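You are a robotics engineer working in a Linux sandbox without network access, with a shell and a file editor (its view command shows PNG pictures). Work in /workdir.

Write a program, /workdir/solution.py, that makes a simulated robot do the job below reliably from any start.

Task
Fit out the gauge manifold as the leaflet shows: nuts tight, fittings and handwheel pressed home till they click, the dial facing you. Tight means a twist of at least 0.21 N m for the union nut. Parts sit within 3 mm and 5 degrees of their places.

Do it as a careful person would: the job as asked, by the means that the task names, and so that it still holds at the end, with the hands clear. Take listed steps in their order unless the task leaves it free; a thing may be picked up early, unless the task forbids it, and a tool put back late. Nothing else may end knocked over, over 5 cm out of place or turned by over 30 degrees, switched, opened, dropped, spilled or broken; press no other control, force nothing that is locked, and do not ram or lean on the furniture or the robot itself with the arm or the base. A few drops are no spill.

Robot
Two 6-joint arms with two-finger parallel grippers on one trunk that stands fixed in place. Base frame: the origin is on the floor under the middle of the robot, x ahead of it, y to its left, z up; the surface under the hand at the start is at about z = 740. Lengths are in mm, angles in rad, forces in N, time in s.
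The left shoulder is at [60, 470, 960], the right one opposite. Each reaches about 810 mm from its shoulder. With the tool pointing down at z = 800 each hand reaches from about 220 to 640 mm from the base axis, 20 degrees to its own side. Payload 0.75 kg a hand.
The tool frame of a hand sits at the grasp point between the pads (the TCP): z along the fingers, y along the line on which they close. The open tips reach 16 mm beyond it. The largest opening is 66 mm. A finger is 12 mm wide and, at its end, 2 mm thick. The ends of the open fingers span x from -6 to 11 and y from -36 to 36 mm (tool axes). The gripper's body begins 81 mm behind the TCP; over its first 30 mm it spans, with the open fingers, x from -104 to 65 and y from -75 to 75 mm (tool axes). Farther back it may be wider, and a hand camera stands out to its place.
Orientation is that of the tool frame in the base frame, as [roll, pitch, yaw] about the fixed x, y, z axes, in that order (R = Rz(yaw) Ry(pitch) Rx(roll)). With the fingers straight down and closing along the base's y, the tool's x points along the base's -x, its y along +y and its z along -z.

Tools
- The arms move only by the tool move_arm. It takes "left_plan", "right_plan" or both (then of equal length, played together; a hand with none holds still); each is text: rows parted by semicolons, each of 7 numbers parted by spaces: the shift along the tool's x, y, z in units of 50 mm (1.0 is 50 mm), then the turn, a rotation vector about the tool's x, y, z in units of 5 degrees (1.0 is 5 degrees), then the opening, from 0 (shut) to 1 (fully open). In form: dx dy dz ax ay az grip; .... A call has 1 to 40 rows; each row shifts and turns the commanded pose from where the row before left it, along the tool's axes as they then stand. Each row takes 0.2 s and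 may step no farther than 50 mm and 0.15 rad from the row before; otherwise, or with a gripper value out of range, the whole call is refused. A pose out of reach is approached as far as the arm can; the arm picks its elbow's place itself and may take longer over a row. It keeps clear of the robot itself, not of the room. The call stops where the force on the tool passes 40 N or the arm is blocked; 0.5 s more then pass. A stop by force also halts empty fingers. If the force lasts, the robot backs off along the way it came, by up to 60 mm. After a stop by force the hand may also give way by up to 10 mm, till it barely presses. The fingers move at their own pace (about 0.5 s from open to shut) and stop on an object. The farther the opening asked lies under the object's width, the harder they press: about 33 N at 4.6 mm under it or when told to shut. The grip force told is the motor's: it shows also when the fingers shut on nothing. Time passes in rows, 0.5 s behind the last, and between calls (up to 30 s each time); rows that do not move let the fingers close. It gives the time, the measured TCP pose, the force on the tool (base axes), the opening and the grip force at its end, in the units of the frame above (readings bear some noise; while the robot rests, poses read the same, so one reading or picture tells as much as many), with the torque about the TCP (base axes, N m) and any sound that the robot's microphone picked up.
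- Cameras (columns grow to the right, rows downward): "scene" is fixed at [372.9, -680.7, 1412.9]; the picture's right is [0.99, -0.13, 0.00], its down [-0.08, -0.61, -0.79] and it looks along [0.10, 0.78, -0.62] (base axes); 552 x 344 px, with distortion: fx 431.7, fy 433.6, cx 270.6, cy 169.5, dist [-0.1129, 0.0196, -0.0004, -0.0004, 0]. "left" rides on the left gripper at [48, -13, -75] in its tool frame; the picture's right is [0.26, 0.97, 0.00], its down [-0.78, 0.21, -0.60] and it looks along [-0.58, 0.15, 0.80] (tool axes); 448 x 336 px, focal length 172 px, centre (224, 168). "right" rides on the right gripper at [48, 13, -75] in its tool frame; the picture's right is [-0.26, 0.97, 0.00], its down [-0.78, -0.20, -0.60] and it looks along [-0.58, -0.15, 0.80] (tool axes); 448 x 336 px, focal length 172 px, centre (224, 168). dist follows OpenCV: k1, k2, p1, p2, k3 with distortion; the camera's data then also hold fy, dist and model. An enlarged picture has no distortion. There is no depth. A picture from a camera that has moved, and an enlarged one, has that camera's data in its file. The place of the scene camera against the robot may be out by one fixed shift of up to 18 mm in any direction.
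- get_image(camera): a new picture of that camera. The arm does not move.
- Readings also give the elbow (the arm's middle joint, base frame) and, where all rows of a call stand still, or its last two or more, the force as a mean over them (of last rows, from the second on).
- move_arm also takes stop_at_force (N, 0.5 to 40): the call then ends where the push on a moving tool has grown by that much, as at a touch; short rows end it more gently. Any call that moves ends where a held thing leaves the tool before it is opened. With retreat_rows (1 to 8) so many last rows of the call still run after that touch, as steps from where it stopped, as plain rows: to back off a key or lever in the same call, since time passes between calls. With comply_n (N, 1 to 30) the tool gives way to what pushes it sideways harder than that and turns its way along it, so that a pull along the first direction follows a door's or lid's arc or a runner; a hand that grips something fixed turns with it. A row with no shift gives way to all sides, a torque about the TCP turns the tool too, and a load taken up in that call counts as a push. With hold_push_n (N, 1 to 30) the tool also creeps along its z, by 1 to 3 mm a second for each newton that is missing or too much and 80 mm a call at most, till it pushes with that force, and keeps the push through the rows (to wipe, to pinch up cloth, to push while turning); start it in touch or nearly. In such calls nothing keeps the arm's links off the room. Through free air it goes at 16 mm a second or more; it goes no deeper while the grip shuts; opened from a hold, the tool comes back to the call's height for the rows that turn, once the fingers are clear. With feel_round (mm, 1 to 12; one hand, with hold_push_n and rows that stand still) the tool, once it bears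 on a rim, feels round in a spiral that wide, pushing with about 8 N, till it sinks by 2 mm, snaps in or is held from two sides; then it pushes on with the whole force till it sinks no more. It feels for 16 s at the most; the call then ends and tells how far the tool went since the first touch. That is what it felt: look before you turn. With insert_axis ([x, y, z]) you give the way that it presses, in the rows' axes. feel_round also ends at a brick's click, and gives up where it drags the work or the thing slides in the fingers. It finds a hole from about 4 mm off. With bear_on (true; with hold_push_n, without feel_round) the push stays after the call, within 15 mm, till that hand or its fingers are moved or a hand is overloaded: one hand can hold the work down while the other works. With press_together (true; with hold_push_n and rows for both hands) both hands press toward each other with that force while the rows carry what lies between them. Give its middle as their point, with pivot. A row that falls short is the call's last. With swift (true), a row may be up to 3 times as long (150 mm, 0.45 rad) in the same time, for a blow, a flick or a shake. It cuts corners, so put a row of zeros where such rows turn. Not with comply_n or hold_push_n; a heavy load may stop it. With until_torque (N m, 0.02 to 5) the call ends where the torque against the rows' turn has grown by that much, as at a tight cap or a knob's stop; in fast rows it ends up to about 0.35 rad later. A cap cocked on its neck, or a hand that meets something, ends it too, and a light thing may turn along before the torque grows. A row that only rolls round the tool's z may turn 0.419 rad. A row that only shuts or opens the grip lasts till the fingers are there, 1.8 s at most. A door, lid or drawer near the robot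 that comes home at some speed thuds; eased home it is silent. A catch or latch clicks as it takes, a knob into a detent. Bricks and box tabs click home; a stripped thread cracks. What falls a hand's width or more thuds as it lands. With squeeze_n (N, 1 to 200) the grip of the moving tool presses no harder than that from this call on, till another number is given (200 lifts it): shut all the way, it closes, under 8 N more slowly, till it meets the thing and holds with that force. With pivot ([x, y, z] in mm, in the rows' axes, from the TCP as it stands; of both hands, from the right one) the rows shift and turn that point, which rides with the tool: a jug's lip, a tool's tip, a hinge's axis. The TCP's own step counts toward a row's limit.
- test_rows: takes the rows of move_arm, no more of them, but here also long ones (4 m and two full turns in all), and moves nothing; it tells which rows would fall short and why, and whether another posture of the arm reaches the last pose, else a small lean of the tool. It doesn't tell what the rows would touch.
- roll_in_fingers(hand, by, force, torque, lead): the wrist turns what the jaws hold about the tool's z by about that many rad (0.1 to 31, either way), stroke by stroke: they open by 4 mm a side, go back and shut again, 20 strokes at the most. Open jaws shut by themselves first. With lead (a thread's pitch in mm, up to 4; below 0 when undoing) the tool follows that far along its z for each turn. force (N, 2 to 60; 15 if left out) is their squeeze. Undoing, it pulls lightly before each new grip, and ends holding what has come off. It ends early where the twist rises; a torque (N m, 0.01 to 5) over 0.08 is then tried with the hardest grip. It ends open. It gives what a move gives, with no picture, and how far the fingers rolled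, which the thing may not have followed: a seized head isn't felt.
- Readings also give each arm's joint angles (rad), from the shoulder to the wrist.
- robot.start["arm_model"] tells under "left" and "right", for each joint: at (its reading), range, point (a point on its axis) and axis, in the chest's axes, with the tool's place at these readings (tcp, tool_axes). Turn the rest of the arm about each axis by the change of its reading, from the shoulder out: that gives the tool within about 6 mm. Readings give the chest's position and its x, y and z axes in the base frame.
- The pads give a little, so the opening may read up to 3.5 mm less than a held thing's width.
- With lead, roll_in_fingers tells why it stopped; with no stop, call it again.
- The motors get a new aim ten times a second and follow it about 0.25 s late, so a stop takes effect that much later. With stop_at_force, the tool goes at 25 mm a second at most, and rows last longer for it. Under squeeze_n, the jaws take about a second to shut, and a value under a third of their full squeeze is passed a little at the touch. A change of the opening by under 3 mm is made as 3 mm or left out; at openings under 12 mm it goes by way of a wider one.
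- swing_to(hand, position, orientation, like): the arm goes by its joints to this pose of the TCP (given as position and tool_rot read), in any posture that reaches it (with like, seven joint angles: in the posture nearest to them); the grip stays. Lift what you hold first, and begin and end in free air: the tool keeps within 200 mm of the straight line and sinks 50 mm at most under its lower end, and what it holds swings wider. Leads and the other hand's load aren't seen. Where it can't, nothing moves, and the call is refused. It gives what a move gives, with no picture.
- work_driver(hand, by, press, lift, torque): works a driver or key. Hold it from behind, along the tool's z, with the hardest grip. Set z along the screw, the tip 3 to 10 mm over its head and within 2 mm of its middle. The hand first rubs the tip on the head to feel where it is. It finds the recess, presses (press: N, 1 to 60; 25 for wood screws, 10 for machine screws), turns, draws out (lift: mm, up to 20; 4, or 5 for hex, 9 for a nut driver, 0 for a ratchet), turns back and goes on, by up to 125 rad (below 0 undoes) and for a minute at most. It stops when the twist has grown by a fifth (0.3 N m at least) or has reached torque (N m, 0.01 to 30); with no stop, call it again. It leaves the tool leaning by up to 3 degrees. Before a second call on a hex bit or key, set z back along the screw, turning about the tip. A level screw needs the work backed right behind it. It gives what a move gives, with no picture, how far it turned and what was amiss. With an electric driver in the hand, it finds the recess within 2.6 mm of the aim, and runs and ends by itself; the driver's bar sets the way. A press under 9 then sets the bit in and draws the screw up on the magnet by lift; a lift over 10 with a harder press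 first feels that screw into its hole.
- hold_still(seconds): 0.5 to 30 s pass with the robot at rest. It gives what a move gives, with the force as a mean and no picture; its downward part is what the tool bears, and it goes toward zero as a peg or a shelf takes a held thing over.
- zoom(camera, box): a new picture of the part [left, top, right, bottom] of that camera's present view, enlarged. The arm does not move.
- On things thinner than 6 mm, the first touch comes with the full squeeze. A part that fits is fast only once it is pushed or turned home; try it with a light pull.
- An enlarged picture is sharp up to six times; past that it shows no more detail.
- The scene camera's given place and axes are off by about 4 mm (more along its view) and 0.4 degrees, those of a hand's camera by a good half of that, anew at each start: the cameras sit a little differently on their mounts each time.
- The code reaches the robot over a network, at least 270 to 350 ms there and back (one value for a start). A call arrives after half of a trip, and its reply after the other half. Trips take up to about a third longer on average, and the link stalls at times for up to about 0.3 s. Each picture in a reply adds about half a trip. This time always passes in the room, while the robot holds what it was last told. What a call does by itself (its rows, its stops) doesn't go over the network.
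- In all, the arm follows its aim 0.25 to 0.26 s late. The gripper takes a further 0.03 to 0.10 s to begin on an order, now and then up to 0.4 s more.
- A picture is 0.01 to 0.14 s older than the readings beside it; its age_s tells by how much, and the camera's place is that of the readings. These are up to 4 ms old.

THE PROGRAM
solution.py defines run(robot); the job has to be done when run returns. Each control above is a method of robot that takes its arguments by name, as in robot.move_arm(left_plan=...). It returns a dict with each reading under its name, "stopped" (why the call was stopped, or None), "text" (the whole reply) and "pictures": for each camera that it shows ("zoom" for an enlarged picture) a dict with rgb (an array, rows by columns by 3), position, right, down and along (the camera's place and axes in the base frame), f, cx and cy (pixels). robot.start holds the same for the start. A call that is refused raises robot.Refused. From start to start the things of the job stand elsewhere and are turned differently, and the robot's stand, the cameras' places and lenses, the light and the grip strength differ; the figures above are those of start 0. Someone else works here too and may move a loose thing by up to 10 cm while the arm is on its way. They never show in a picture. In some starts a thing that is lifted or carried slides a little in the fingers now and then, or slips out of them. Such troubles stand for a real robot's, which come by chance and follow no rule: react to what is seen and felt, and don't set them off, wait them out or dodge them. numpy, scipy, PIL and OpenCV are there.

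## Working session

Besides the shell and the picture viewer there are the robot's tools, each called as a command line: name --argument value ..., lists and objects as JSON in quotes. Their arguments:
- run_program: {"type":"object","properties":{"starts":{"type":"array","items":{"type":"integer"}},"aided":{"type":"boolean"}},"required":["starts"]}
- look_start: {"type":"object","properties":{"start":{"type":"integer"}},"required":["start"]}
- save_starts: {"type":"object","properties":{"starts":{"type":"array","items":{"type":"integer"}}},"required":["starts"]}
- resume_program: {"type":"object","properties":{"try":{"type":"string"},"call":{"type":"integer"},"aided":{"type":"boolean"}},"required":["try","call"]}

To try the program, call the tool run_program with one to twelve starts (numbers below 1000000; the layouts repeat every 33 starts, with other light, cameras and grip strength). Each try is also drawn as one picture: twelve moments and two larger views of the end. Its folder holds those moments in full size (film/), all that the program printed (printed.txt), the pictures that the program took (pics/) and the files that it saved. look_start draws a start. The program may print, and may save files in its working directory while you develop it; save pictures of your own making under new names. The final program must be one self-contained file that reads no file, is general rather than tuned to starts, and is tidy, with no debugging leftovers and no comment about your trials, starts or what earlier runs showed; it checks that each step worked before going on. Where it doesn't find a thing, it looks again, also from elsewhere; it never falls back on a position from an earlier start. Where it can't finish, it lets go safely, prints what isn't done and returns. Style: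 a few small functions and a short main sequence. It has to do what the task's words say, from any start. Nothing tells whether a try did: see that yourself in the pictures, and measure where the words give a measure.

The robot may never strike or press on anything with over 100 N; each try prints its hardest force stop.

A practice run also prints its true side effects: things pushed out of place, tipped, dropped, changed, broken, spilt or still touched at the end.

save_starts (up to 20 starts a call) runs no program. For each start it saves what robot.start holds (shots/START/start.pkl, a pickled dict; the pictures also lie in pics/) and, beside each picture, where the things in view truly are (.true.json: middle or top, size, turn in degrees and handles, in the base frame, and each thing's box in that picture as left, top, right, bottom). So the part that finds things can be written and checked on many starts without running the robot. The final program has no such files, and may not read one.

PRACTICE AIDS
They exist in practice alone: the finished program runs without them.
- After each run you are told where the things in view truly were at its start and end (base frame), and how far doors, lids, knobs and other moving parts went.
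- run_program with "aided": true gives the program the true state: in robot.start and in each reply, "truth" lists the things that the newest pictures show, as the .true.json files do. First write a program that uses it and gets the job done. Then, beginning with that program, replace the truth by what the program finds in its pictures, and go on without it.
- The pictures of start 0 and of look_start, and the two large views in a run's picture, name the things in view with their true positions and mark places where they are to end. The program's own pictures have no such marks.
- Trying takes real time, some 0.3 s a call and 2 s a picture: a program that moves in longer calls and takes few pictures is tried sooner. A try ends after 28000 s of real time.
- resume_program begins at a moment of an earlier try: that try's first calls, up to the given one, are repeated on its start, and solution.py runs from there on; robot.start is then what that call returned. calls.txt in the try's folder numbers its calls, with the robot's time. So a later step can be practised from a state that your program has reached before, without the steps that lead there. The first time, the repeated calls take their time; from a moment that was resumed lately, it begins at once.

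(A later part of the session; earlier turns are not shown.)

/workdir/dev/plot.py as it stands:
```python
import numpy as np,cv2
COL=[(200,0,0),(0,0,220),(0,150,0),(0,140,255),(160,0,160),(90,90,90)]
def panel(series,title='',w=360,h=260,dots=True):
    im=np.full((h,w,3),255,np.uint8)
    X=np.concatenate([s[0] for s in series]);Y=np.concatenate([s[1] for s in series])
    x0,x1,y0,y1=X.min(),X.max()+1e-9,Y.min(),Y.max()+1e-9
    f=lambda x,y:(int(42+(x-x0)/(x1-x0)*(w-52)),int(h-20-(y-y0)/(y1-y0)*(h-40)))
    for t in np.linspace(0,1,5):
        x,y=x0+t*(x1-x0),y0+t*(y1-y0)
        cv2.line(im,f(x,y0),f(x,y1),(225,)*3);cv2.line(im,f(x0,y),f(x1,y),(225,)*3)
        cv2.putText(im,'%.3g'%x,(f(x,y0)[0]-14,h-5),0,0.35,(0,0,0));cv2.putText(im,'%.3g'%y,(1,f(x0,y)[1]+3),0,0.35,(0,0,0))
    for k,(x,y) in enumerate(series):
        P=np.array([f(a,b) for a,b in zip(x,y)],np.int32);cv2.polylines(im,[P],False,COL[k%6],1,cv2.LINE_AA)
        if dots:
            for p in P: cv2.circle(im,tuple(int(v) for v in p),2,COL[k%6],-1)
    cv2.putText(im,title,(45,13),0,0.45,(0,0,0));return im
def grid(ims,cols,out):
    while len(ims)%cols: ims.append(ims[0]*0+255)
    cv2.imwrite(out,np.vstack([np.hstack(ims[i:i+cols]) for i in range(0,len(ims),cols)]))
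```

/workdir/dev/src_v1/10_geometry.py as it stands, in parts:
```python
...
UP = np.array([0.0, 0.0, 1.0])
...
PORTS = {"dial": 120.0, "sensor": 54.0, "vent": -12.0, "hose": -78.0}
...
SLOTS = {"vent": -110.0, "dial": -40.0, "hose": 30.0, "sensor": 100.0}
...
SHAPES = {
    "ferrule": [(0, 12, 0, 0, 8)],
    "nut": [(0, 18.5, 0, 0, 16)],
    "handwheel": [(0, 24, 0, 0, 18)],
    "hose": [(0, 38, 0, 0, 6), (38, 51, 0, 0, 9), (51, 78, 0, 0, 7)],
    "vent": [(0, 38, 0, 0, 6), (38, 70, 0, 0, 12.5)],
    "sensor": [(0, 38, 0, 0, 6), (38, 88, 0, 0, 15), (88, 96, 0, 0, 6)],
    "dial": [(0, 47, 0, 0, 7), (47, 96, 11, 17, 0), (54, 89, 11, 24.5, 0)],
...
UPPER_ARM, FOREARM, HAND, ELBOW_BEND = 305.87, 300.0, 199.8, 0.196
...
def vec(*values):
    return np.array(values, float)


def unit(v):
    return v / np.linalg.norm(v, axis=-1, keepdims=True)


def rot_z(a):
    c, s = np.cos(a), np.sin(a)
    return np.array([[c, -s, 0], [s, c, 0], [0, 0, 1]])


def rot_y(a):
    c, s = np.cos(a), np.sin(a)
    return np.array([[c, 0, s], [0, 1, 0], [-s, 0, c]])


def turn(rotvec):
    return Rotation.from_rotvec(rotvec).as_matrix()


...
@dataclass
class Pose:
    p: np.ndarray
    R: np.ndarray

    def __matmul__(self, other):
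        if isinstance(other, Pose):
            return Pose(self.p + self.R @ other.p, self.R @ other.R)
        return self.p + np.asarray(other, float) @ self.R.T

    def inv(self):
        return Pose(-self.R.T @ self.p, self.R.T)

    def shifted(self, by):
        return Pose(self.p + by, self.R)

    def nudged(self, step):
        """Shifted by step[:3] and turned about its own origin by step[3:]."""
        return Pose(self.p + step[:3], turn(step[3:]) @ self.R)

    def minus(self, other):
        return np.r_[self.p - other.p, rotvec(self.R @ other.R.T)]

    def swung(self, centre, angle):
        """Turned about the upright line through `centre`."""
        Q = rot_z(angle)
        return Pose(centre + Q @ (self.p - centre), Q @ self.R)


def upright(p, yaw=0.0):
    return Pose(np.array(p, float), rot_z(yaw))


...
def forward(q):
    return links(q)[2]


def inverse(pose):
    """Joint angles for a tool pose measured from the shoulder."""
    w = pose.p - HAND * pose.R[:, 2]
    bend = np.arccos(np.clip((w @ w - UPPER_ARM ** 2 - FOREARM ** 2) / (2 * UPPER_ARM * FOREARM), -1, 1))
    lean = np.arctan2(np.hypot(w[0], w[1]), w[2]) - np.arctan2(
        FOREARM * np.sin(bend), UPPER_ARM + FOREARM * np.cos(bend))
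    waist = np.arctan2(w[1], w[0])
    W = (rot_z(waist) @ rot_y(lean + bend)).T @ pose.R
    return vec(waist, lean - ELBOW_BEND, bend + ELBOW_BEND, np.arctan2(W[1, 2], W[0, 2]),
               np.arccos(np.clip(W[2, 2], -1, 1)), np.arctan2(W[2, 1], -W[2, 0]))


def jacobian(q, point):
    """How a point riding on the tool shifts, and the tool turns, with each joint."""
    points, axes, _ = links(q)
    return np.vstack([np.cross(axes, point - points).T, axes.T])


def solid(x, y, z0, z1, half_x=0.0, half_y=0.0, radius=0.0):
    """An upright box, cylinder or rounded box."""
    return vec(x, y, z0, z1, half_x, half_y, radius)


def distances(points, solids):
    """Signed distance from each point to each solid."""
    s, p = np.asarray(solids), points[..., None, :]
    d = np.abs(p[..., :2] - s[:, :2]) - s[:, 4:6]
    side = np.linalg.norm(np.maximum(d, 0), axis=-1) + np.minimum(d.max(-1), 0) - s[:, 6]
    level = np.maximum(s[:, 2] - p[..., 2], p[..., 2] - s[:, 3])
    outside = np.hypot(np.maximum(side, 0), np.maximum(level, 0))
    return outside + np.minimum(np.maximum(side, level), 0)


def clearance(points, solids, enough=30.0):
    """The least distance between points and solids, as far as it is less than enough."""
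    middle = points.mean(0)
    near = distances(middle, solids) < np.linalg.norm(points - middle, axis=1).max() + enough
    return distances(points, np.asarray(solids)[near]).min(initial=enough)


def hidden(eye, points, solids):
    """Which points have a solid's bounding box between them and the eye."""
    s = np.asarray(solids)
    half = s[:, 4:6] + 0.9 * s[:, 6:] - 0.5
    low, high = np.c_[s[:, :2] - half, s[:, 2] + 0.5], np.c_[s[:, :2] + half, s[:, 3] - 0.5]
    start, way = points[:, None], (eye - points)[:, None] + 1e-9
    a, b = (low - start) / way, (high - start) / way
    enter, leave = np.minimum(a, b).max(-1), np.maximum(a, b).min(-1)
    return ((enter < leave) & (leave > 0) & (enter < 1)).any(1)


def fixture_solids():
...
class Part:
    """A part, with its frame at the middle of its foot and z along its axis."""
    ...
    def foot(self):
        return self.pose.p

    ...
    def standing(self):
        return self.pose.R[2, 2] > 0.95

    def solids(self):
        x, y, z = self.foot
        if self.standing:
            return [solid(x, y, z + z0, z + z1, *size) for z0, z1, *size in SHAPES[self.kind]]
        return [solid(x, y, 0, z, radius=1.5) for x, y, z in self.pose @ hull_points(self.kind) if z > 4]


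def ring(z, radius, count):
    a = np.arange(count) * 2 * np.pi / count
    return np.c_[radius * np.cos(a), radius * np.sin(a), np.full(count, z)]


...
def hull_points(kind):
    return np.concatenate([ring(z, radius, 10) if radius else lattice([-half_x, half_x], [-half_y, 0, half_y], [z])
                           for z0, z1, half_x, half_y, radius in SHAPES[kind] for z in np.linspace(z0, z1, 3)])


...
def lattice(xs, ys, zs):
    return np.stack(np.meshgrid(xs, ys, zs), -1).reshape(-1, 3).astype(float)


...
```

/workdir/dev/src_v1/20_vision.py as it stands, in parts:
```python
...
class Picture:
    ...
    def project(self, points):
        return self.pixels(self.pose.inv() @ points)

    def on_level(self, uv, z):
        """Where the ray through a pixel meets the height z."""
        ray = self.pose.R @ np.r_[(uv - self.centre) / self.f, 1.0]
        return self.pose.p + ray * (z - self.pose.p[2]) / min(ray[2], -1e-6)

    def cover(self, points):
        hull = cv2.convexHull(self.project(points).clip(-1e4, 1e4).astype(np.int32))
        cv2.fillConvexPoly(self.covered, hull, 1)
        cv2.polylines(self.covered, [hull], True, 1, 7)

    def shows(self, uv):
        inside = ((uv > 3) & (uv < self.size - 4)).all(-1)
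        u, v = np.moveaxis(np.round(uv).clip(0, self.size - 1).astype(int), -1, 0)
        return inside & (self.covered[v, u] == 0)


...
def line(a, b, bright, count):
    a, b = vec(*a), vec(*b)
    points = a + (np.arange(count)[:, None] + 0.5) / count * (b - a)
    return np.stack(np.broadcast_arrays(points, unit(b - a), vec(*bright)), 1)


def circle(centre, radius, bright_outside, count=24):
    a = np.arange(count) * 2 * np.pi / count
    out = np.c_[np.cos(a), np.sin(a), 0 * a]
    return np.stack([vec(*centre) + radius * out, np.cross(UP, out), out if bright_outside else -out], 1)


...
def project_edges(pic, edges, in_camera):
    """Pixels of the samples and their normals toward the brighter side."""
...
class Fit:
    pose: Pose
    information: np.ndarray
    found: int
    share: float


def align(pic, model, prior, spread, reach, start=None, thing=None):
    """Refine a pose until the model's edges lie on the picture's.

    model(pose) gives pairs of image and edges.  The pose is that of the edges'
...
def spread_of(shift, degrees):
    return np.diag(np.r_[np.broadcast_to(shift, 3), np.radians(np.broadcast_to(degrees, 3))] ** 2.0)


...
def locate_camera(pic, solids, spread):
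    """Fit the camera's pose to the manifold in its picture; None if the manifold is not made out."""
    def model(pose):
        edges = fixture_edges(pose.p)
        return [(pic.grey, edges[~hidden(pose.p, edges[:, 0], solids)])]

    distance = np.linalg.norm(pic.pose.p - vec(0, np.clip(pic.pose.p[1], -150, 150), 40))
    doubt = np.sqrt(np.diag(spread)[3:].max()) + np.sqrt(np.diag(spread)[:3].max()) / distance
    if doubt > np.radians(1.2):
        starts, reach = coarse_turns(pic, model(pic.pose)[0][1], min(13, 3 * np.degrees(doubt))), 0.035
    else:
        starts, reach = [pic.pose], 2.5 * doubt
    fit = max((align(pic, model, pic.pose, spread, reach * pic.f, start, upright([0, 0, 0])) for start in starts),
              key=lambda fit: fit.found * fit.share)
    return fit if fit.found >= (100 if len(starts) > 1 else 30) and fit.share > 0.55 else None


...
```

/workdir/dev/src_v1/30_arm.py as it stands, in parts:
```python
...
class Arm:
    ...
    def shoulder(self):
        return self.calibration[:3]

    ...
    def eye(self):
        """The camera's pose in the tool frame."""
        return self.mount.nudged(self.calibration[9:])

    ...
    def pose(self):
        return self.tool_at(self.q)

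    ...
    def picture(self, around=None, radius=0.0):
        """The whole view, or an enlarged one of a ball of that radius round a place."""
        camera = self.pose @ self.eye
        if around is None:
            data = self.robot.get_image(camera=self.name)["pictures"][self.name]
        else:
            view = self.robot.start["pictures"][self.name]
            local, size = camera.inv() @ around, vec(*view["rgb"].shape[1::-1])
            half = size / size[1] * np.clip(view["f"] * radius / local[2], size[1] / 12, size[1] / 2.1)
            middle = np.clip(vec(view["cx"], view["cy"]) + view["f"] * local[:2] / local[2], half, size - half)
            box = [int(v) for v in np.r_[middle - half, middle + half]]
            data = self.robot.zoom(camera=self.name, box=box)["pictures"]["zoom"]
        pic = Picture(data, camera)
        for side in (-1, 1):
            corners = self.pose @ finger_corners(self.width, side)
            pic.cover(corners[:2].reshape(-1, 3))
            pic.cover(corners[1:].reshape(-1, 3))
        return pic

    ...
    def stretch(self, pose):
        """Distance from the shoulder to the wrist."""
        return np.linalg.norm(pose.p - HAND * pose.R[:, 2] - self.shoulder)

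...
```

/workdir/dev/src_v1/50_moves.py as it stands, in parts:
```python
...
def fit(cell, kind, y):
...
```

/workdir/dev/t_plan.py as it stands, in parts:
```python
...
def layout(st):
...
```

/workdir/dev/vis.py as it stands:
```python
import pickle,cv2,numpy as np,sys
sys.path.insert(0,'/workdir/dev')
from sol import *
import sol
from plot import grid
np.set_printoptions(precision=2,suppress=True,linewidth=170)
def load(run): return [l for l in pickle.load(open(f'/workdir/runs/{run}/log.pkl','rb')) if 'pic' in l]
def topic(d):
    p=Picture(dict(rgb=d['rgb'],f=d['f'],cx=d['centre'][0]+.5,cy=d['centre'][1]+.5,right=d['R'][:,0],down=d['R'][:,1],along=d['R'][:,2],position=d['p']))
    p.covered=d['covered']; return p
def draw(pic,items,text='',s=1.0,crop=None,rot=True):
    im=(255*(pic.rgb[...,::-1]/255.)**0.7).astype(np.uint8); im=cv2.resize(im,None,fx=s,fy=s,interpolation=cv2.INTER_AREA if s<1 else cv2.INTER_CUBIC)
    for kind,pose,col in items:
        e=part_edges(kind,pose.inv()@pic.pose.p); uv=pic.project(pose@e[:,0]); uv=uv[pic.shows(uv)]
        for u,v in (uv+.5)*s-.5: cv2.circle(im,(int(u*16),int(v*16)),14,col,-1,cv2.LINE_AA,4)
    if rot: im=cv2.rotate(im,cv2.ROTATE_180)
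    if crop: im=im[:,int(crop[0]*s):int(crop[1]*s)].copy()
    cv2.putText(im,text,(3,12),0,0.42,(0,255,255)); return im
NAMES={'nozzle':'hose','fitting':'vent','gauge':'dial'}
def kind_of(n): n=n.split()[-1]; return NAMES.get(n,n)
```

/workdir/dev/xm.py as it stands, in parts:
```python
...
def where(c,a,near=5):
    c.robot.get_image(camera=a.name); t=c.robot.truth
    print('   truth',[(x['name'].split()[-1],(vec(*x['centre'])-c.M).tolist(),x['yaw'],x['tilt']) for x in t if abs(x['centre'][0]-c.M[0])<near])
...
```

```bash
cd /workdir/dev
python3 - <<'E'
import re
p='src/10_geometry.py'; s=open(p).read()
s=s.replace('''    "handwheel": [(0, 24, 0, 0, 18)],
    "hose": [(0, 38, 0, 0, 6), (38, 51, 0, 0, 9), (51, 78, 0, 0, 7)],
    "vent": [(0, 38, 0, 0, 6), (38, 70, 0, 0, 12.5)],
    "sensor": [(0, 38, 0, 0, 6), (38, 88, 0, 0, 15), (88, 96, 0, 0, 6)],''','''    "handwheel": [(0, 14, 0, 0, 8), (14, 24, 0, 0, 16.5)],
    "hose": [(0, 40, 0, 0, 6), (40, 52, 0, 0, 9), (52, 78, 0, 0, 7)],
    "vent": [(0, 40, 0, 0, 6), (40, 56, 0, 0, 11), (56, 70, 0, 0, 12.5)],
    "sensor": [(0, 40, 0, 0, 6), (40, 88, 0, 0, 15), (88, 96, 0, 0, 6)],''')
s=s.replace('''    c, s = np.cos(a), np.sin(a)
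    return np.array([[c, -s, 0], [s, c, 0], [0, 0, 1]])''','''    c, s, o = np.cos(a), np.sin(a), 0.0 * a
    return np.array([[c, s, o], [-s, c, o], [o, o, o + 1]]).T''')
s=s.replace('''    c, s = np.cos(a), np.sin(a)
    return np.array([[c, 0, s], [0, 1, 0], [-s, 0, c]])''','''    c, s, o = np.cos(a), np.sin(a), 0.0 * a
    return np.array([[c, o, -s], [o, o + 1, o], [s, o, c]]).T''')
s=s.replace('''class Pose:
    p: np.ndarray
    R: np.ndarray

    def __matmul__(self, other):
        if isinstance(other, Pose):
            return Pose(self.p + self.R @ other.p, self.R @ other.R)
        return self.p + np.asarray(other, float) @ self.R.T
''','''class Pose:
    """A place and axes, or a row of such."""
    p: np.ndarray
    R: np.ndarray

    def __matmul__(self, other):
        if isinstance(other, Pose):
            return Pose(self.p + (self.R @ other.p[..., None])[..., 0], self.R @ other.R)
        return (self.p[:, None] if self.p.ndim > 1 else self.p) + np.asarray(other, float) @ self.R.swapaxes(-1, -2)

    def __getitem__(self, which):
        return Pose(self.p[which], self.R[which])
''')
old=s[s.index('def inverse(pose):'):s.index('def jacobian')]
s=s.replace(old,'''def inverse(pose):
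    """Joint angles for a tool pose measured from the shoulder."""
    x, y, z = (pose.p - HAND * pose.R[..., 2]).T
    bend = np.arccos(np.clip((x * x + y * y + z * z - UPPER_ARM ** 2 - FOREARM ** 2) / (2 * UPPER_ARM * FOREARM), -1, 1))
    lean = np.arctan2(np.hypot(x, y), z) - np.arctan2(FOREARM * np.sin(bend), UPPER_ARM + FOREARM * np.cos(bend))
    waist = np.arctan2(y, x)
    W = (rot_y(-lean - bend) @ rot_z(-waist) @ pose.R).T
    return vec(waist, lean - ELBOW_BEND, bend + ELBOW_BEND, np.arctan2(W[2, 1], W[2, 0]),
               np.arccos(np.clip(W[2, 2], -1, 1)), np.arctan2(W[1, 2], -W[0, 2])).T


''')
old=s[s.index('def clearance('):s.index('def hidden')]
s=s.replace(old,'''def clearance(points, solids, enough=20.0):
    """The least distance from a cloud of points, or from each of several, to the solids, up to `enough`."""
    s, corners = np.asarray(solids), points.reshape(-1, 3)
    half = s[:, 4:6] + s[:, 6:] + enough
    near = ((np.c_[s[:, :2] - half, s[:, 2] - enough] < corners.max(0))
            & (np.c_[s[:, :2] + half, s[:, 3] + enough] > corners.min(0))).all(1)
    return distances(points, s[near]).min((-2, -1), initial=enough)


''')
s=s.replace('''    d = np.abs(p[..., :2] - s[:, :2]) - s[:, 4:6]
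    side = np.linalg.norm(np.maximum(d, 0), axis=-1) + np.minimum(d.max(-1), 0) - s[:, 6]
    level = np.maximum(s[:, 2] - p[..., 2], p[..., 2] - s[:, 3])
    outside = np.hypot(np.maximum(side, 0), np.maximum(level, 0))
    return outside + np.minimum(np.maximum(side, level), 0)
''','''    side = beyond(np.abs(p[..., 0] - s[:, 0]) - s[:, 4], np.abs(p[..., 1] - s[:, 1]) - s[:, 5]) - s[:, 6]
    return beyond(side, np.maximum(s[:, 2] - p[..., 2], p[..., 2] - s[:, 3]))
''')
s=s.replace('''def distances(points, solids):''','''def beyond(a, b):
    """Signed distance to a corner, from those to its two faces."""
    return np.where((a > 0) & (b > 0), np.sqrt(a * a + b * b), np.maximum(a, b))


def distances(points, solids):''')
s=s.replace('''        return self.pose.R[2, 2] > 0.95

    def solids(self):
        x, y, z = self.foot
        if self.standing:
            return [solid(x, y, z + z0, z + z1, *size) for z0, z1, *size in SHAPES[self.kind]]
        return [solid(x, y, 0, z, radius=1.5) for x, y, z in self.pose @ hull_points(self.kind) if z > 4]
''','''        return self.pose.R[2, 2] > 0.97

    @property
    def middle(self):
        return self.pose @ middle_of(self.kind)

    def solids(self):
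        solids, square = [], abs(self.pose.R[0, 0]) > 0.98
        for z0, z1, half_x, half_y, radius in SHAPES[self.kind]:
            if self.standing:
                x, y, _ = self.pose @ (UP * (z0 + z1) / 2)
                size = (half_x, half_y, radius) if square else (0, 0, np.hypot(half_x, half_y) + radius)
                solids.append(solid(x, y, self.foot[2] + z0, self.foot[2] + z1, *size))
            else:
                thick = radius + half_x
                spine = lattice([0], np.linspace(-1, 1, 3 if half_y else 1) * max(half_y - thick, 0),
                                np.linspace(z0 + 4, z1 - 4, int((z1 - z0) / 10) + 1))
                solids += [solid(x, y, 0, z + thick, radius=thick) for x, y, z in self.pose @ spine]
        return solids


def middle_of(kind):
    return UP * SHAPES[kind][-1][1] / 2
''')
open(p,'w').write(s)
E
cat > src/25_parts.py <<'E'


# ---------------------------------------------------------------- seeing the parts

# Each part as a body of revolution: heights over its foot and radii; then the rings on its end faces.
STEM = [(0.5, 5.8), (39.8, 5.8)]
PROFILES = {
    "ferrule": ([(0.3, 8.1), (11.9, 8.1)], [(0.2, 6), (12, 6)]),
    "nut": ([(0.5, 16.1), (17.7, 15.9)], [(0.4, 12.3), (18.5, 7.4)]),
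    "handwheel": ([(0.3, 7.35), (14.6, 7.35), (14.6, 15.7), (23.7, 15.7)], []),
    "hose": (STEM + [(39.8, 8.85), (52, 8.85), (55.3, 6.85), (63.4, 5.1), (63.4, 6.85), (71.4, 5.1), (71.4, 6.85),
                     (78.2, 4.7)], [(78.2, 3.7)]),
    "vent": (STEM + [(39.8, 10.9), (56.3, 10.9), (56.3, 12.45), (69.4, 12.35)], []),
    "sensor": (STEM + [(39.8, 14), (49.4, 14), (49.4, 14.95), (84.8, 14.95), (87.9, 13), (87.9, 5.9), (95.8, 5.9)], []),
    "dial": (STEM, []),
}
DIAL_FACE = vec(-10.7, 0, 71.3)
FURTHER_BODIES = {
    "dial": [(Pose(DIAL_FACE, rot_y(np.pi / 2)), [(0, 22.5), (2, 24.6), (21, 24.6)], [])],
    "handwheel": [(upright(lobe), [(15.8, 5.4), (23.1, 5.4)], []) for lobe in ring(0, 12.3, 6)],
}

# Tilts of its axis in which each part can rest on the bench.
RESTS = {"ferrule": (0, 90), "nut": (0, 90, 180), "handwheel": (0, 60, 90, 180), "hose": (90,), "vent": (85,),
         "sensor": (90,), "dial": (90, -90)}


def resting(kind, tilt, heading, place):
    """The pose of a part that rests on the bench with its middle over a place."""
    R = rot_z(np.radians(heading)) @ rot_y(np.radians(tilt))
    return Pose(vec(*(place - R @ middle_of(kind))[:2], -(hull_points(kind) @ R[2]).min()), R)


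def body_edges(profile, rings, eye):
    """Rings and outlines of a body of revolution, with the eye in its frame."""
    edges = [circle((0, 0, z), r, True, int(14 + 2 * r)) for z, r in profile + rings]
    for (z0, r0), (z1, r1) in zip(profile, profile[1:]):
        if z1 - z0 > 5:
            level = (r0 + (r1 - r0) * (eye[2] - z0) / (z1 - z0)) / (np.hypot(*eye[:2]) + 1e-6)
            for side in (-1, 1) * int(abs(level) < 1):
                out = rot_z(np.arctan2(eye[1], eye[0]) + side * np.arccos(level))[:, 0]
                edges.append(line(r0 * out + z0 * UP, r1 * out + z1 * UP, out, int((z1 - z0) / 2.5)))
    return np.concatenate(edges)


def part_edges(kind, eye):
    """The edges of a part that an eye at this place in its frame can see."""
    edges, bodies = [], [(upright([0, 0, 0]), *PROFILES[kind])] + FURTHER_BODIES.get(kind, [])
    for frame, profile, rings in bodies:
        local = body_edges(profile, rings, frame.inv() @ eye) @ frame.R.T
        local[:, 0] += frame.p
        edges.append(local)
    edges = np.concatenate(edges)
    rays = edges[:, :1] + np.r_[0.1, 0.7, np.arange(2, 80, 2)][:, None] * unit(eye - edges[:, :1])
    for frame, profile, _ in bodies:
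        local = frame.inv() @ rays
        inside = np.hypot(local[..., 0], local[..., 1]) < np.interp(local[..., 2], *np.transpose(profile), 0, 0) - 0.1
        edges, rays = edges[~inside.any(1)], rays[~inside.any(1)]
    return edges


def gradient_tensor(colour, blur, mask=1.0):
    """Local power of the colour's gradient, and its part in one direction as a complex number of twice that angle."""
    gradient = (cv2.Sobel(colour, cv2.CV_32F, 1, 0) + 1j * cv2.Sobel(colour, cv2.CV_32F, 0, 1)) / 8
    doubled, power = mask * (gradient ** 2).sum(2), mask * (np.abs(gradient) ** 2).sum(2)
    real, imaginary, power = cv2.split(cv2.GaussianBlur(np.dstack([doubled.real, doubled.imag, power]), (0, 0), blur))
    return power, real + 1j * imaginary


def spread_in(frame, pose, shift, degrees):
    """The spread of a pose that rides on a frame which may shift along, and turn about, its own axes."""
    lever = np.kron(np.eye(2), frame.R)
    lever[:3, 3:] = np.cross(frame.R.T, pose.p - frame.p).T
    return lever @ spread_of(shift, degrees) @ lever.T


DRAWS = np.random.default_rng(0).normal(size=(2000, 6)) * np.linspace(0, 1, 2000)[:, None] ** 0.25 * 1.4


def best_draws(pic, field, edges, pose, spread, count):
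    """Scores and poses of the best few of many poses drawn round one, no two alike."""
    _, normal = project_edges(pic, edges, pic.pose.inv() @ pose)
    steps = DRAWS @ np.linalg.cholesky(spread).T
    uv = pic.project(Pose(pose.p + steps[:, :3], turn(steps[:, 3:]) @ pose.R) @ edges[:, 0])
    u, v = np.moveaxis(np.round(uv).clip(0, pic.size - 1).astype(int), -1, 0)
    score = ((field[v, u] * (normal @ [1, -1j]) ** 2).real * pic.shows(uv)).sum(1) - 0.3 * (DRAWS ** 2).sum(1)
    for _ in range(count):
        best = score.argmax()
        yield score[best], pose.nudged(steps[best])
        score[np.abs(uv - uv[best]).max((1, 2), initial=0) < 2 * pic.f / np.linalg.norm(pose.p - pic.pose.p)] = -np.inf


def locate_part(pic, kind, guesses, solids=None):
    """Fit a part's pose to the picture, searching round each guess (a pose and its spread)."""
    def model(pose):
        edges = part_edges(kind, pose.inv() @ pic.pose.p)
        if solids is not None:
            edges = edges[~hidden(pic.pose.p, pose @ edges[:, 0], solids)]
        return [(pic.colour, edges)]

    scale = pic.f / np.linalg.norm(guesses[0][0].p - pic.pose.p)
    tracks = [(0, prior, prior, spread) for prior, spread in guesses]
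    for blur, narrowing, branches, kept in ((1.2, 1.0, 3, 10), (0.5, 0.3, 1, 3 + len(guesses) // 10)):
        power, directed = gradient_tensor(pic.colour, max(1.0, blur * scale))
        field = directed / (power + (0.015 / blur) ** 2)
        tracks = [(*draw, prior, spread) for _, pose, prior, spread in tracks
                  for draw in best_draws(pic, field, model(pose)[0][1], pose, narrowing ** 2 * spread, branches)]
        tracks = sorted(tracks, key=lambda track: -track[0])[:kept]
    return max((align(pic, model, prior, spread, 1.3 * scale, pose) for _, pose, prior, spread in tracks),
               key=lambda fit: fit.merit)


def rest_guesses(kind, tilt, spot):
    """Guesses of a part's pose in one of its rests, with some bit of it seen at a spot."""
    if tilt % 180 == 0:
        size = SHAPES[kind][-1][-1]
        return [(resting(kind, tilt, 0, spot), spread_of([0.6 * size, 0.6 * size, 1], [0.5, 0.5, 20 * (size > 16) + 0.1]))]
    shift = [0.6 * middle_of(kind)[2] + 4, 8, 4]
    poses = [(resting(kind, tilt, heading, spot), upright(spot, np.radians(heading))) for heading in range(0, 360, 20)]
    return [(pose, spread_in(frame, pose, shift, [1, 4, 7])) for pose, frame in poses]


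def strange_spots(pic, solids):
    """Pixels where the picture shows something on the plain bench that is not known, the clearest first."""
    known = pic.covered.copy()
    for x, y, z0, z1, half_x, half_y, radius in solids:
        corners = lattice([x - half_x, x + half_x], [y - half_y, y + half_y], [z0, z1 + 1])
        pic.paint(known, (corners[:, None] + ring(0, radius + 1.5, 12)).reshape(-1, 3), 4)
    power, directed = gradient_tensor(pic.colour, 3, known == 0)
    cornered = np.sqrt(np.maximum(power - np.abs(directed), 0))
    v, u = np.nonzero((cornered == cv2.dilate(cornered, np.ones((11, 11)))) & (cornered > 0.018))
    return np.c_[u, v][np.argsort(-cornered[v, u])]


def kind_by_colour(pic, part):
    """The kind of small part that has the colour which the picture shows where this one is."""
    patch = np.zeros_like(pic.covered)
    pic.paint(patch, part.pose @ hull_points(part.kind), 1)
    _, redness, yellowness = np.median(pic.colour[patch > pic.covered].reshape(-1, 3), 0)
    return "handwheel" if redness < -0.22 else "nut" if redness + yellowness > 0.4 else "ferrule"
E
python3 - <<'E'
p='/workdir/dev/src/20_vision.py'; s=open(p).read()
s=s.replace('''    def cover(self, points):
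        hull = cv2.convexHull(self.project(points).clip(-1e4, 1e4).astype(np.int32))
        cv2.fillConvexPoly(self.covered, hull, 1)
        cv2.polylines(self.covered, [hull], True, 1, 7)
''','''    def paint(self, mask, points, border):
        """Mark in a mask the convex body that the points span."""
        hull = cv2.convexHull(self.project(points).clip(-1e4, 1e4).astype(np.int32))
        cv2.fillConvexPoly(mask, hull, 1)
        cv2.polylines(mask, [hull], True, 1, border)
''')
s=s.replace('''    found: int
    share: float
''','''    found: int
    share: float

    @property
    def merit(self):
        return self.found * self.share ** 2
''').replace("key=lambda fit: fit.found * fit.share)","key=lambda fit: fit.merit)")
open(p,'w').write(s)
p='/workdir/dev/src/30_arm.py'; s=open(p).read()
s=s.replace('''            pic.cover(corners[:2].reshape(-1, 3))
            pic.cover(corners[1:].reshape(-1, 3))
''','''            pic.paint(pic.covered, corners[:2].reshape(-1, 3), 7)
            pic.paint(pic.covered, corners[1:].reshape(-1, 3), 7)
''')
s=s.replace("return np.linalg.norm(pose.p - HAND * pose.R[:, 2] - self.shoulder)","return np.linalg.norm(pose.p - HAND * pose.R[..., 2] - self.shoulder, axis=-1)")
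open(p,'w').write(s)
E
python3 build.py
cat > t_seed.py <<'E'
from vis import *
import time
ims=[]
q=vec(.3,.2,1.1,.4,.9,-.7); print(inverse(forward(q))-q)
for run in('028_start8','028_start12','028_start9','028_start2','027_start0','027_start3','027_start7'):
    try: L=load(run)
    except Exception: continue
    for i,l in enumerate(L):
        if l['tag']!='survey': continue
        pic=topic(l['pic']); S=fixture_solids()+[s for k,y in SLOTS.items() for s in Part(k,upright([110,y,4])).solids()]
        T=[(kind_of(n),p) for n,p,_,_ in l['truth'] if kind_of(n) in('ferrule','nut','handwheel')]
        im=draw(pic,[],rot=False); o=[]; hit=set()
        for uv in strange_spots(pic,S):
            p=pic.on_level(uv,10)
            if not(-225<p[0]<240 and -430<p[1]<300 and np.linalg.norm(p-pic.pose.p)<450): continue
            d=[np.hypot(*(t-p)[:2]) for _,t in T]; j=int(np.argmin(d)); ok=d[j]<25
            cv2.circle(im,tuple(map(int,uv)),7,(0,255,0) if ok else (0,0,255),1); o.append(T[j][0][0]+'%.0f'%d[j] if ok else 'X'); hit.add(j if ok else -1)
        miss=[(k[0],p[:2].round()) for j,(k,p) in enumerate(T) if j not in hit and pic.shows(pic.project(p)) and np.linalg.norm(p-pic.pose.p)<450 and not hidden(pic.pose.p,p[None],S)[0]]
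        print(run[4:],i,' '.join(o),'| miss',miss if miss else '')
        if miss or o.count('X')>2: ims.append(cv2.rotate(im,cv2.ROTATE_180))
if ims: grid(ims[:9],3,'/tmp/a.png')
E
python3 t_seed.py
```

```text
[-0.  0.  0.  0.  0.  0.]
start8 0 f5 f2 X X X f6 h13 h14 X h16 h19 h17 h18 f6 X X | miss 
start8 5 f4 f4 n21 X X X n23 X X X | miss 
start8 7 n8 f4 f5 n20 X X X f9 X X | miss 
start8 10 n4 n4 n5 X f2 n13 | miss 
start8 15 n9 n7 n4 f6 f3 f4 n14 X | miss 
start8 20 n5 n6 n5 f4 f6 f3 f13 X X | miss 
start12 0 n6 n5 X f2 f5 f2 X f2 X X X n18 X | miss 
start12 6 n10 n7 f2 f3 h13 n16 h11 X X X | miss 
start12 11 n4 n6 n4 n10 n8 f3 f3 f3 f1 X h13 n17 X X X X X X | miss 
start12 18 n5 n6 n4 X n14 | miss 
start12 21 n8 n11 n11 n18 | miss 
start12 23 n8 n6 n7 n9 n6 n3 f3 | miss 
start0 1 n9 n8 X f3 X f1 X X X X | miss 
start0 3 n9 n11 f4 f5 f1 X X X X X X X X | miss 
start0 5 n6 f4 f4 f4 f5 f4 X X X X X X | miss 
start0 7 n7 n4 f3 f2 f6 f5 f4 X X | miss 
start0 9 n9 n10 h12 h15 h12 f14 | miss 
start0 11 n6 n9 n10 f6 f12 | miss 
start0 13 n8 n7 n8 n7 f5 f5 X X | miss 
start0 15 n2 n15 n13 n17 h16 f3 f3 h18 h15 h19 h16 | miss 
start3 1 n8 n6 f2 X n15 X f11 X | miss 
start3 3 f5 f4 X X f6 X X f1 X X X | miss 
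start3 5 X f5 f2 n16 X | miss 
start3 7 n8 n7 n4 n5 f5 f5 h16 f4 n14 n15 n15 X | miss 
start3 9 n6 n12 h16 f8 X X | miss 
start3 11 n5 f6 X | miss 
start3 13 n6 f5 n20 n13 n21 n22 f8 | miss 
start3 15 n11 n12 n14 n10 f3 n14 h14 h15 f2 h15 h18 X h21 h20 X X | miss 
start7 1 n7 f4 X f1 X f1 n15 f8 X | miss 
start7 3 f1 X X X X X X X X X X X | miss 
start7 5 f4 f5 X n21 n24 n12 X X X X X X X | miss 
start7 7 n8 n12 n7 n11 n15 f3 f6 f5 f6 X | miss 
start7 9 n10 n11 n14 n13 h14 h15 h15 h21 h19 h18 f2 X | miss 
start7 11 n5 n10 n11 n14 n19 X X | miss 
start7 13 n6 n5 n8 n9 f4 n12 n13 f6 n18 X X X | miss 
start7 15 n8 n8 n10 n9 n14 n10 n11 n18 n15 f0 n18 n14 f5 f6 X | miss 
```

View /tmp/a.png

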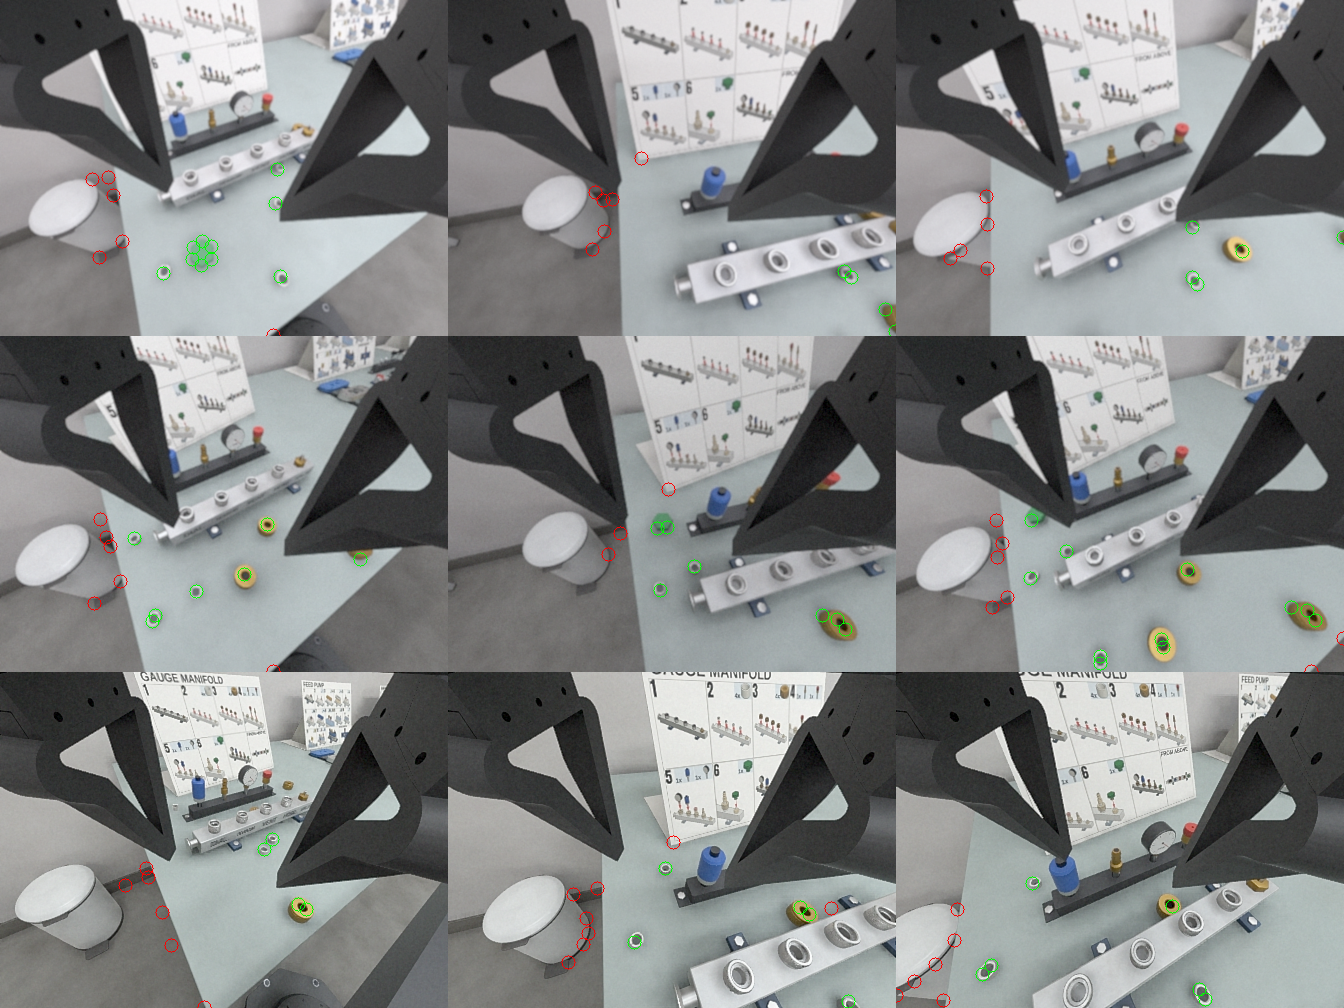

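```bash
cd /workdir/dev; cat > t_rng.py <<'E'
from t_plan import *
for st in range(20):
    c,M=layout(st); P=np.array([p.foot[:2] for p in c.parts[4:]]); print(st,M[:2].round(),len(P),P.min(0).round(),P.max(0).round(),end=' | ' if st%2==0 else '\n')
E
python3 t_rng.py
cat > t_loc.py <<'E'
from vis import *
import time
rng=np.random.default_rng(0); S=fixture_solids()+[s for k,y in SLOTS.items() for s in Part(k,upright([110,y,4])).solids()]
ims=[]; rows=[]
for run in('028_start8','028_start12'):
    for i,l in enumerate(load(run)):
        if l['tag'] not in('surveyzoom','fallenzoom'): continue
        k=l['kind']; pic=topic(l['pic']); at=l['at']; a=rng.uniform(0,6.3); spot=at+SHAPES[k][-1][-1]*0.9*vec(np.cos(a),np.sin(a),0); t0=time.time()
        o=[]
        for kk in (('ferrule','nut','handwheel') if l['tag']=='surveyzoom' else ('ferrule','nut','handwheel','hose','vent')):
            for tilt in (RESTS[kk][:1] if l['tag']=='surveyzoom' else RESTS[kk]):
                f=locate_part(pic,kk,rest_guesses(kk,tilt,spot),S); P=Part(kk,f.pose); o.append((f.merit,kk,tilt,f,np.hypot(*(P.middle-at)[:2]),kind_by_colour(pic,P)))
        good=[x for x in o if x[1]==k]; g=max(good,key=lambda x:x[0]); b=max([x for x in o if x[1]!=k and (x[5]==x[1] or x[1] in PORTS)]+[(0,'-',0,g[3],0,'')],key=lambda x:x[0])
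        print(run[9:],i,k[:3],'d%.0f'%np.linalg.norm(at-pic.pose.p),g[2],g[3].found,'%.2f'%g[3].share,'e%.1f'%g[4],g[5][:3],'| rival',b[1][:3],b[3].found if b[0] else '','%.2f'%b[3].share if b[0] else '','%.1fs'%(time.time()-t0))
        if g[3].share<0.65 or g[4]>3 or l['tag']!='surveyzoom': ims.append(draw(pic,[(k,g[3].pose,(0,255,0))],f"{run[9:]} {i} {g[3].found} {g[3].share:.2f}",0.6,(70,380)))
grid(ims[:28],7,'/tmp/a.png')
E
python3 t_loc.py
```

```text
0 [460.   0.] 9 [-193. -219.] [162. 208.] | 1 [410. 150.] 8 [-128. -216.] [224. 147.]
2 [460. -50.] 9 [-144.  -50.] [208. 223.] | 3 [460. 100.] 9 [-161. -238.] [224. 170.]
4 [460.  50.] 8 [-167. -165.] [175. 175.] | 5 [460.   0.] 9 [-185. -276.] [ 66. 212.]
6 [ 460. -100.] 9 [-164. -227.] [189. 218.] | 7 [460. 100.] 9 [-168. -271.] [ 65. 180.]
8 [510.  50.] 9 [-200. -257.] [ 37. 208.] | 9 [460.   0.] 9 [-168. -213.] [182. 186.]
10 [460.   0.] 8 [-162. -215.] [ 42. 172.] | 11 [460.  50.] 9 [-173. -214.] [169. 175.]
12 [510.   0.] 9 [-185. -178.] [130. 221.] | 13 [460.   0.] 9 [-157. -238.] [ 68. 224.]
14 [460.   0.] 9 [-162. -215.] [172. 215.] | 15 [460. -50.] 9 [-182. -211.] [ 55. 201.]
16 [460. 100.] 9 [-168. -266.] [179. 204.] | 17 [460. -50.] 9 [-186. -262.] [ 79. 190.]
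18 [ 460. -100.] 9 [-200. -212.] [ 67. 175.] | 19 [410. 100.] 8 [-185. -216.] [170. 117.]
8 1 fer d294 0 71 0.89 e0.7 fer | rival -   0.5s
8 2 fer d366 0 69 0.86 e0.5 fer | rival -   0.5s
8 3 fer d292 0 70 0.88 e1.3 fer | rival -   0.5s
8 4 han d281 0 120 0.85 e0.5 han | rival -   0.5s
8 6 fer d363 0 74 0.91 e1.5 fer | rival -   0.5s
8 8 fer d291 0 70 0.88 e0.7 fer | rival -   0.5s
8 9 nut d323 0 90 0.83 e0.5 nut | rival -   0.5s
8 11 fer d341 0 79 0.98 e0.5 fer | rival -   0.5s
8 12 nut d343 0 66 0.93 e1.2 nut | rival fer 16 0.67 0.3s
8 13 nut d282 0 82 0.89 e1.0 nut | rival fer 32 0.41 0.5s
8 14 nut d309 0 108 0.99 e1.7 nut | rival -   0.5s
8 16 fer d345 0 69 0.86 e1.4 fer | rival -   0.4s
8 17 fer d384 0 76 0.95 e1.5 fer | rival -   0.5s
8 18 nut d296 0 78 0.84 e1.8 nut | rival -   0.5s
8 19 nut d331 0 105 0.96 e0.9 nut | rival -   0.5s
8 21 fer d331 0 76 0.95 e1.7 fer | rival -   0.5s
8 22 fer d382 0 76 0.95 e2.7 fer | rival -   0.5s
8 23 nut d305 0 76 0.89 e0.6 nut | rival fer 19 0.76 0.4s
8 24 nut d293 0 88 0.81 e0.5 nut | rival fer 30 0.38 0.5s
8 45 ven d270 85 111 0.78 e1.3 fer | rival nut 74 0.62 6.8s
8 47 nut d371 0 57 0.90 e1.1 nut | rival hos 51 0.44 5.4s
8 50 nut d331 0 54 0.87 e0.4 nut | rival fer 30 0.67 4.8s
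12 1 fer d294 0 71 0.89 e1.8 fer | rival -   0.5s
12 2 fer d284 0 73 0.92 e1.6 fer | rival -   0.5s
12 3 fer d343 0 77 0.96 e1.9 fer | rival -   0.5s
12 4 nut d323 0 107 0.98 e1.7 nut | rival -   0.5s
12 5 nut d284 0 92 0.86 e2.0 nut | rival fer 37 0.46 0.5s
12 7 fer d287 0 72 0.90 e0.7 fer | rival -   0.5s
12 8 fer d279 0 77 0.97 e0.6 fer | rival -   0.5s
12 9 nut d344 0 101 0.93 e0.8 nut | rival -   0.5s
12 10 han d310 0 120 0.86 e1.3 han | rival -   0.5s
12 12 fer d276 0 74 0.95 e0.8 fer | rival -   0.5s
12 13 fer d305 0 71 0.95 e0.9 fer | rival -   0.4s
12 14 fer d310 0 75 0.94 e0.9 fer | rival -   0.5s
12 15 nut d366 0 105 0.96 e0.8 nut | rival -   0.5s
12 16 nut d298 0 91 0.84 e0.1 nut | rival -   0.5s
12 17 nut d276 0 90 0.85 e0.5 nut | rival fer 33 0.42 0.5s
12 19 nut d287 0 103 0.96 e0.3 nut | rival fer 30 0.38 0.5s
12 20 nut d291 0 95 0.88 e1.7 nut | rival fer 24 0.30 0.5s
12 22 nut d365 0 94 0.96 e0.6 nut | rival -   0.5s
12 24 fer d415 0 76 0.94 e2.2 fer | rival -   0.5s
12 25 nut d277 0 78 0.87 e1.1 nut | rival fer 33 0.42 0.5s
12 26 nut d314 0 89 0.82 e0.5 nut | rival -   0.5s
12 27 nut d365 0 97 0.90 e1.3 nut | rival -   0.5s
12 50 nut d284 0 0 0.00 e14.4 fer | rival fer   7.4s
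12 51 nut d347 0 67 0.97 e24.4 nut | rival hos 90 0.44 6.6s
12 53 fer d407 90 51 0.80 e2.5 fer | rival hos 46 0.60 3.5s
12 54 nut d287 0 0 0.00 e14.4 fer | rival hos 1 0.01 6.7s
12 55 nut d290 0 106 0.98 e25.2 nut | rival fer 45 0.49 7.1s
```

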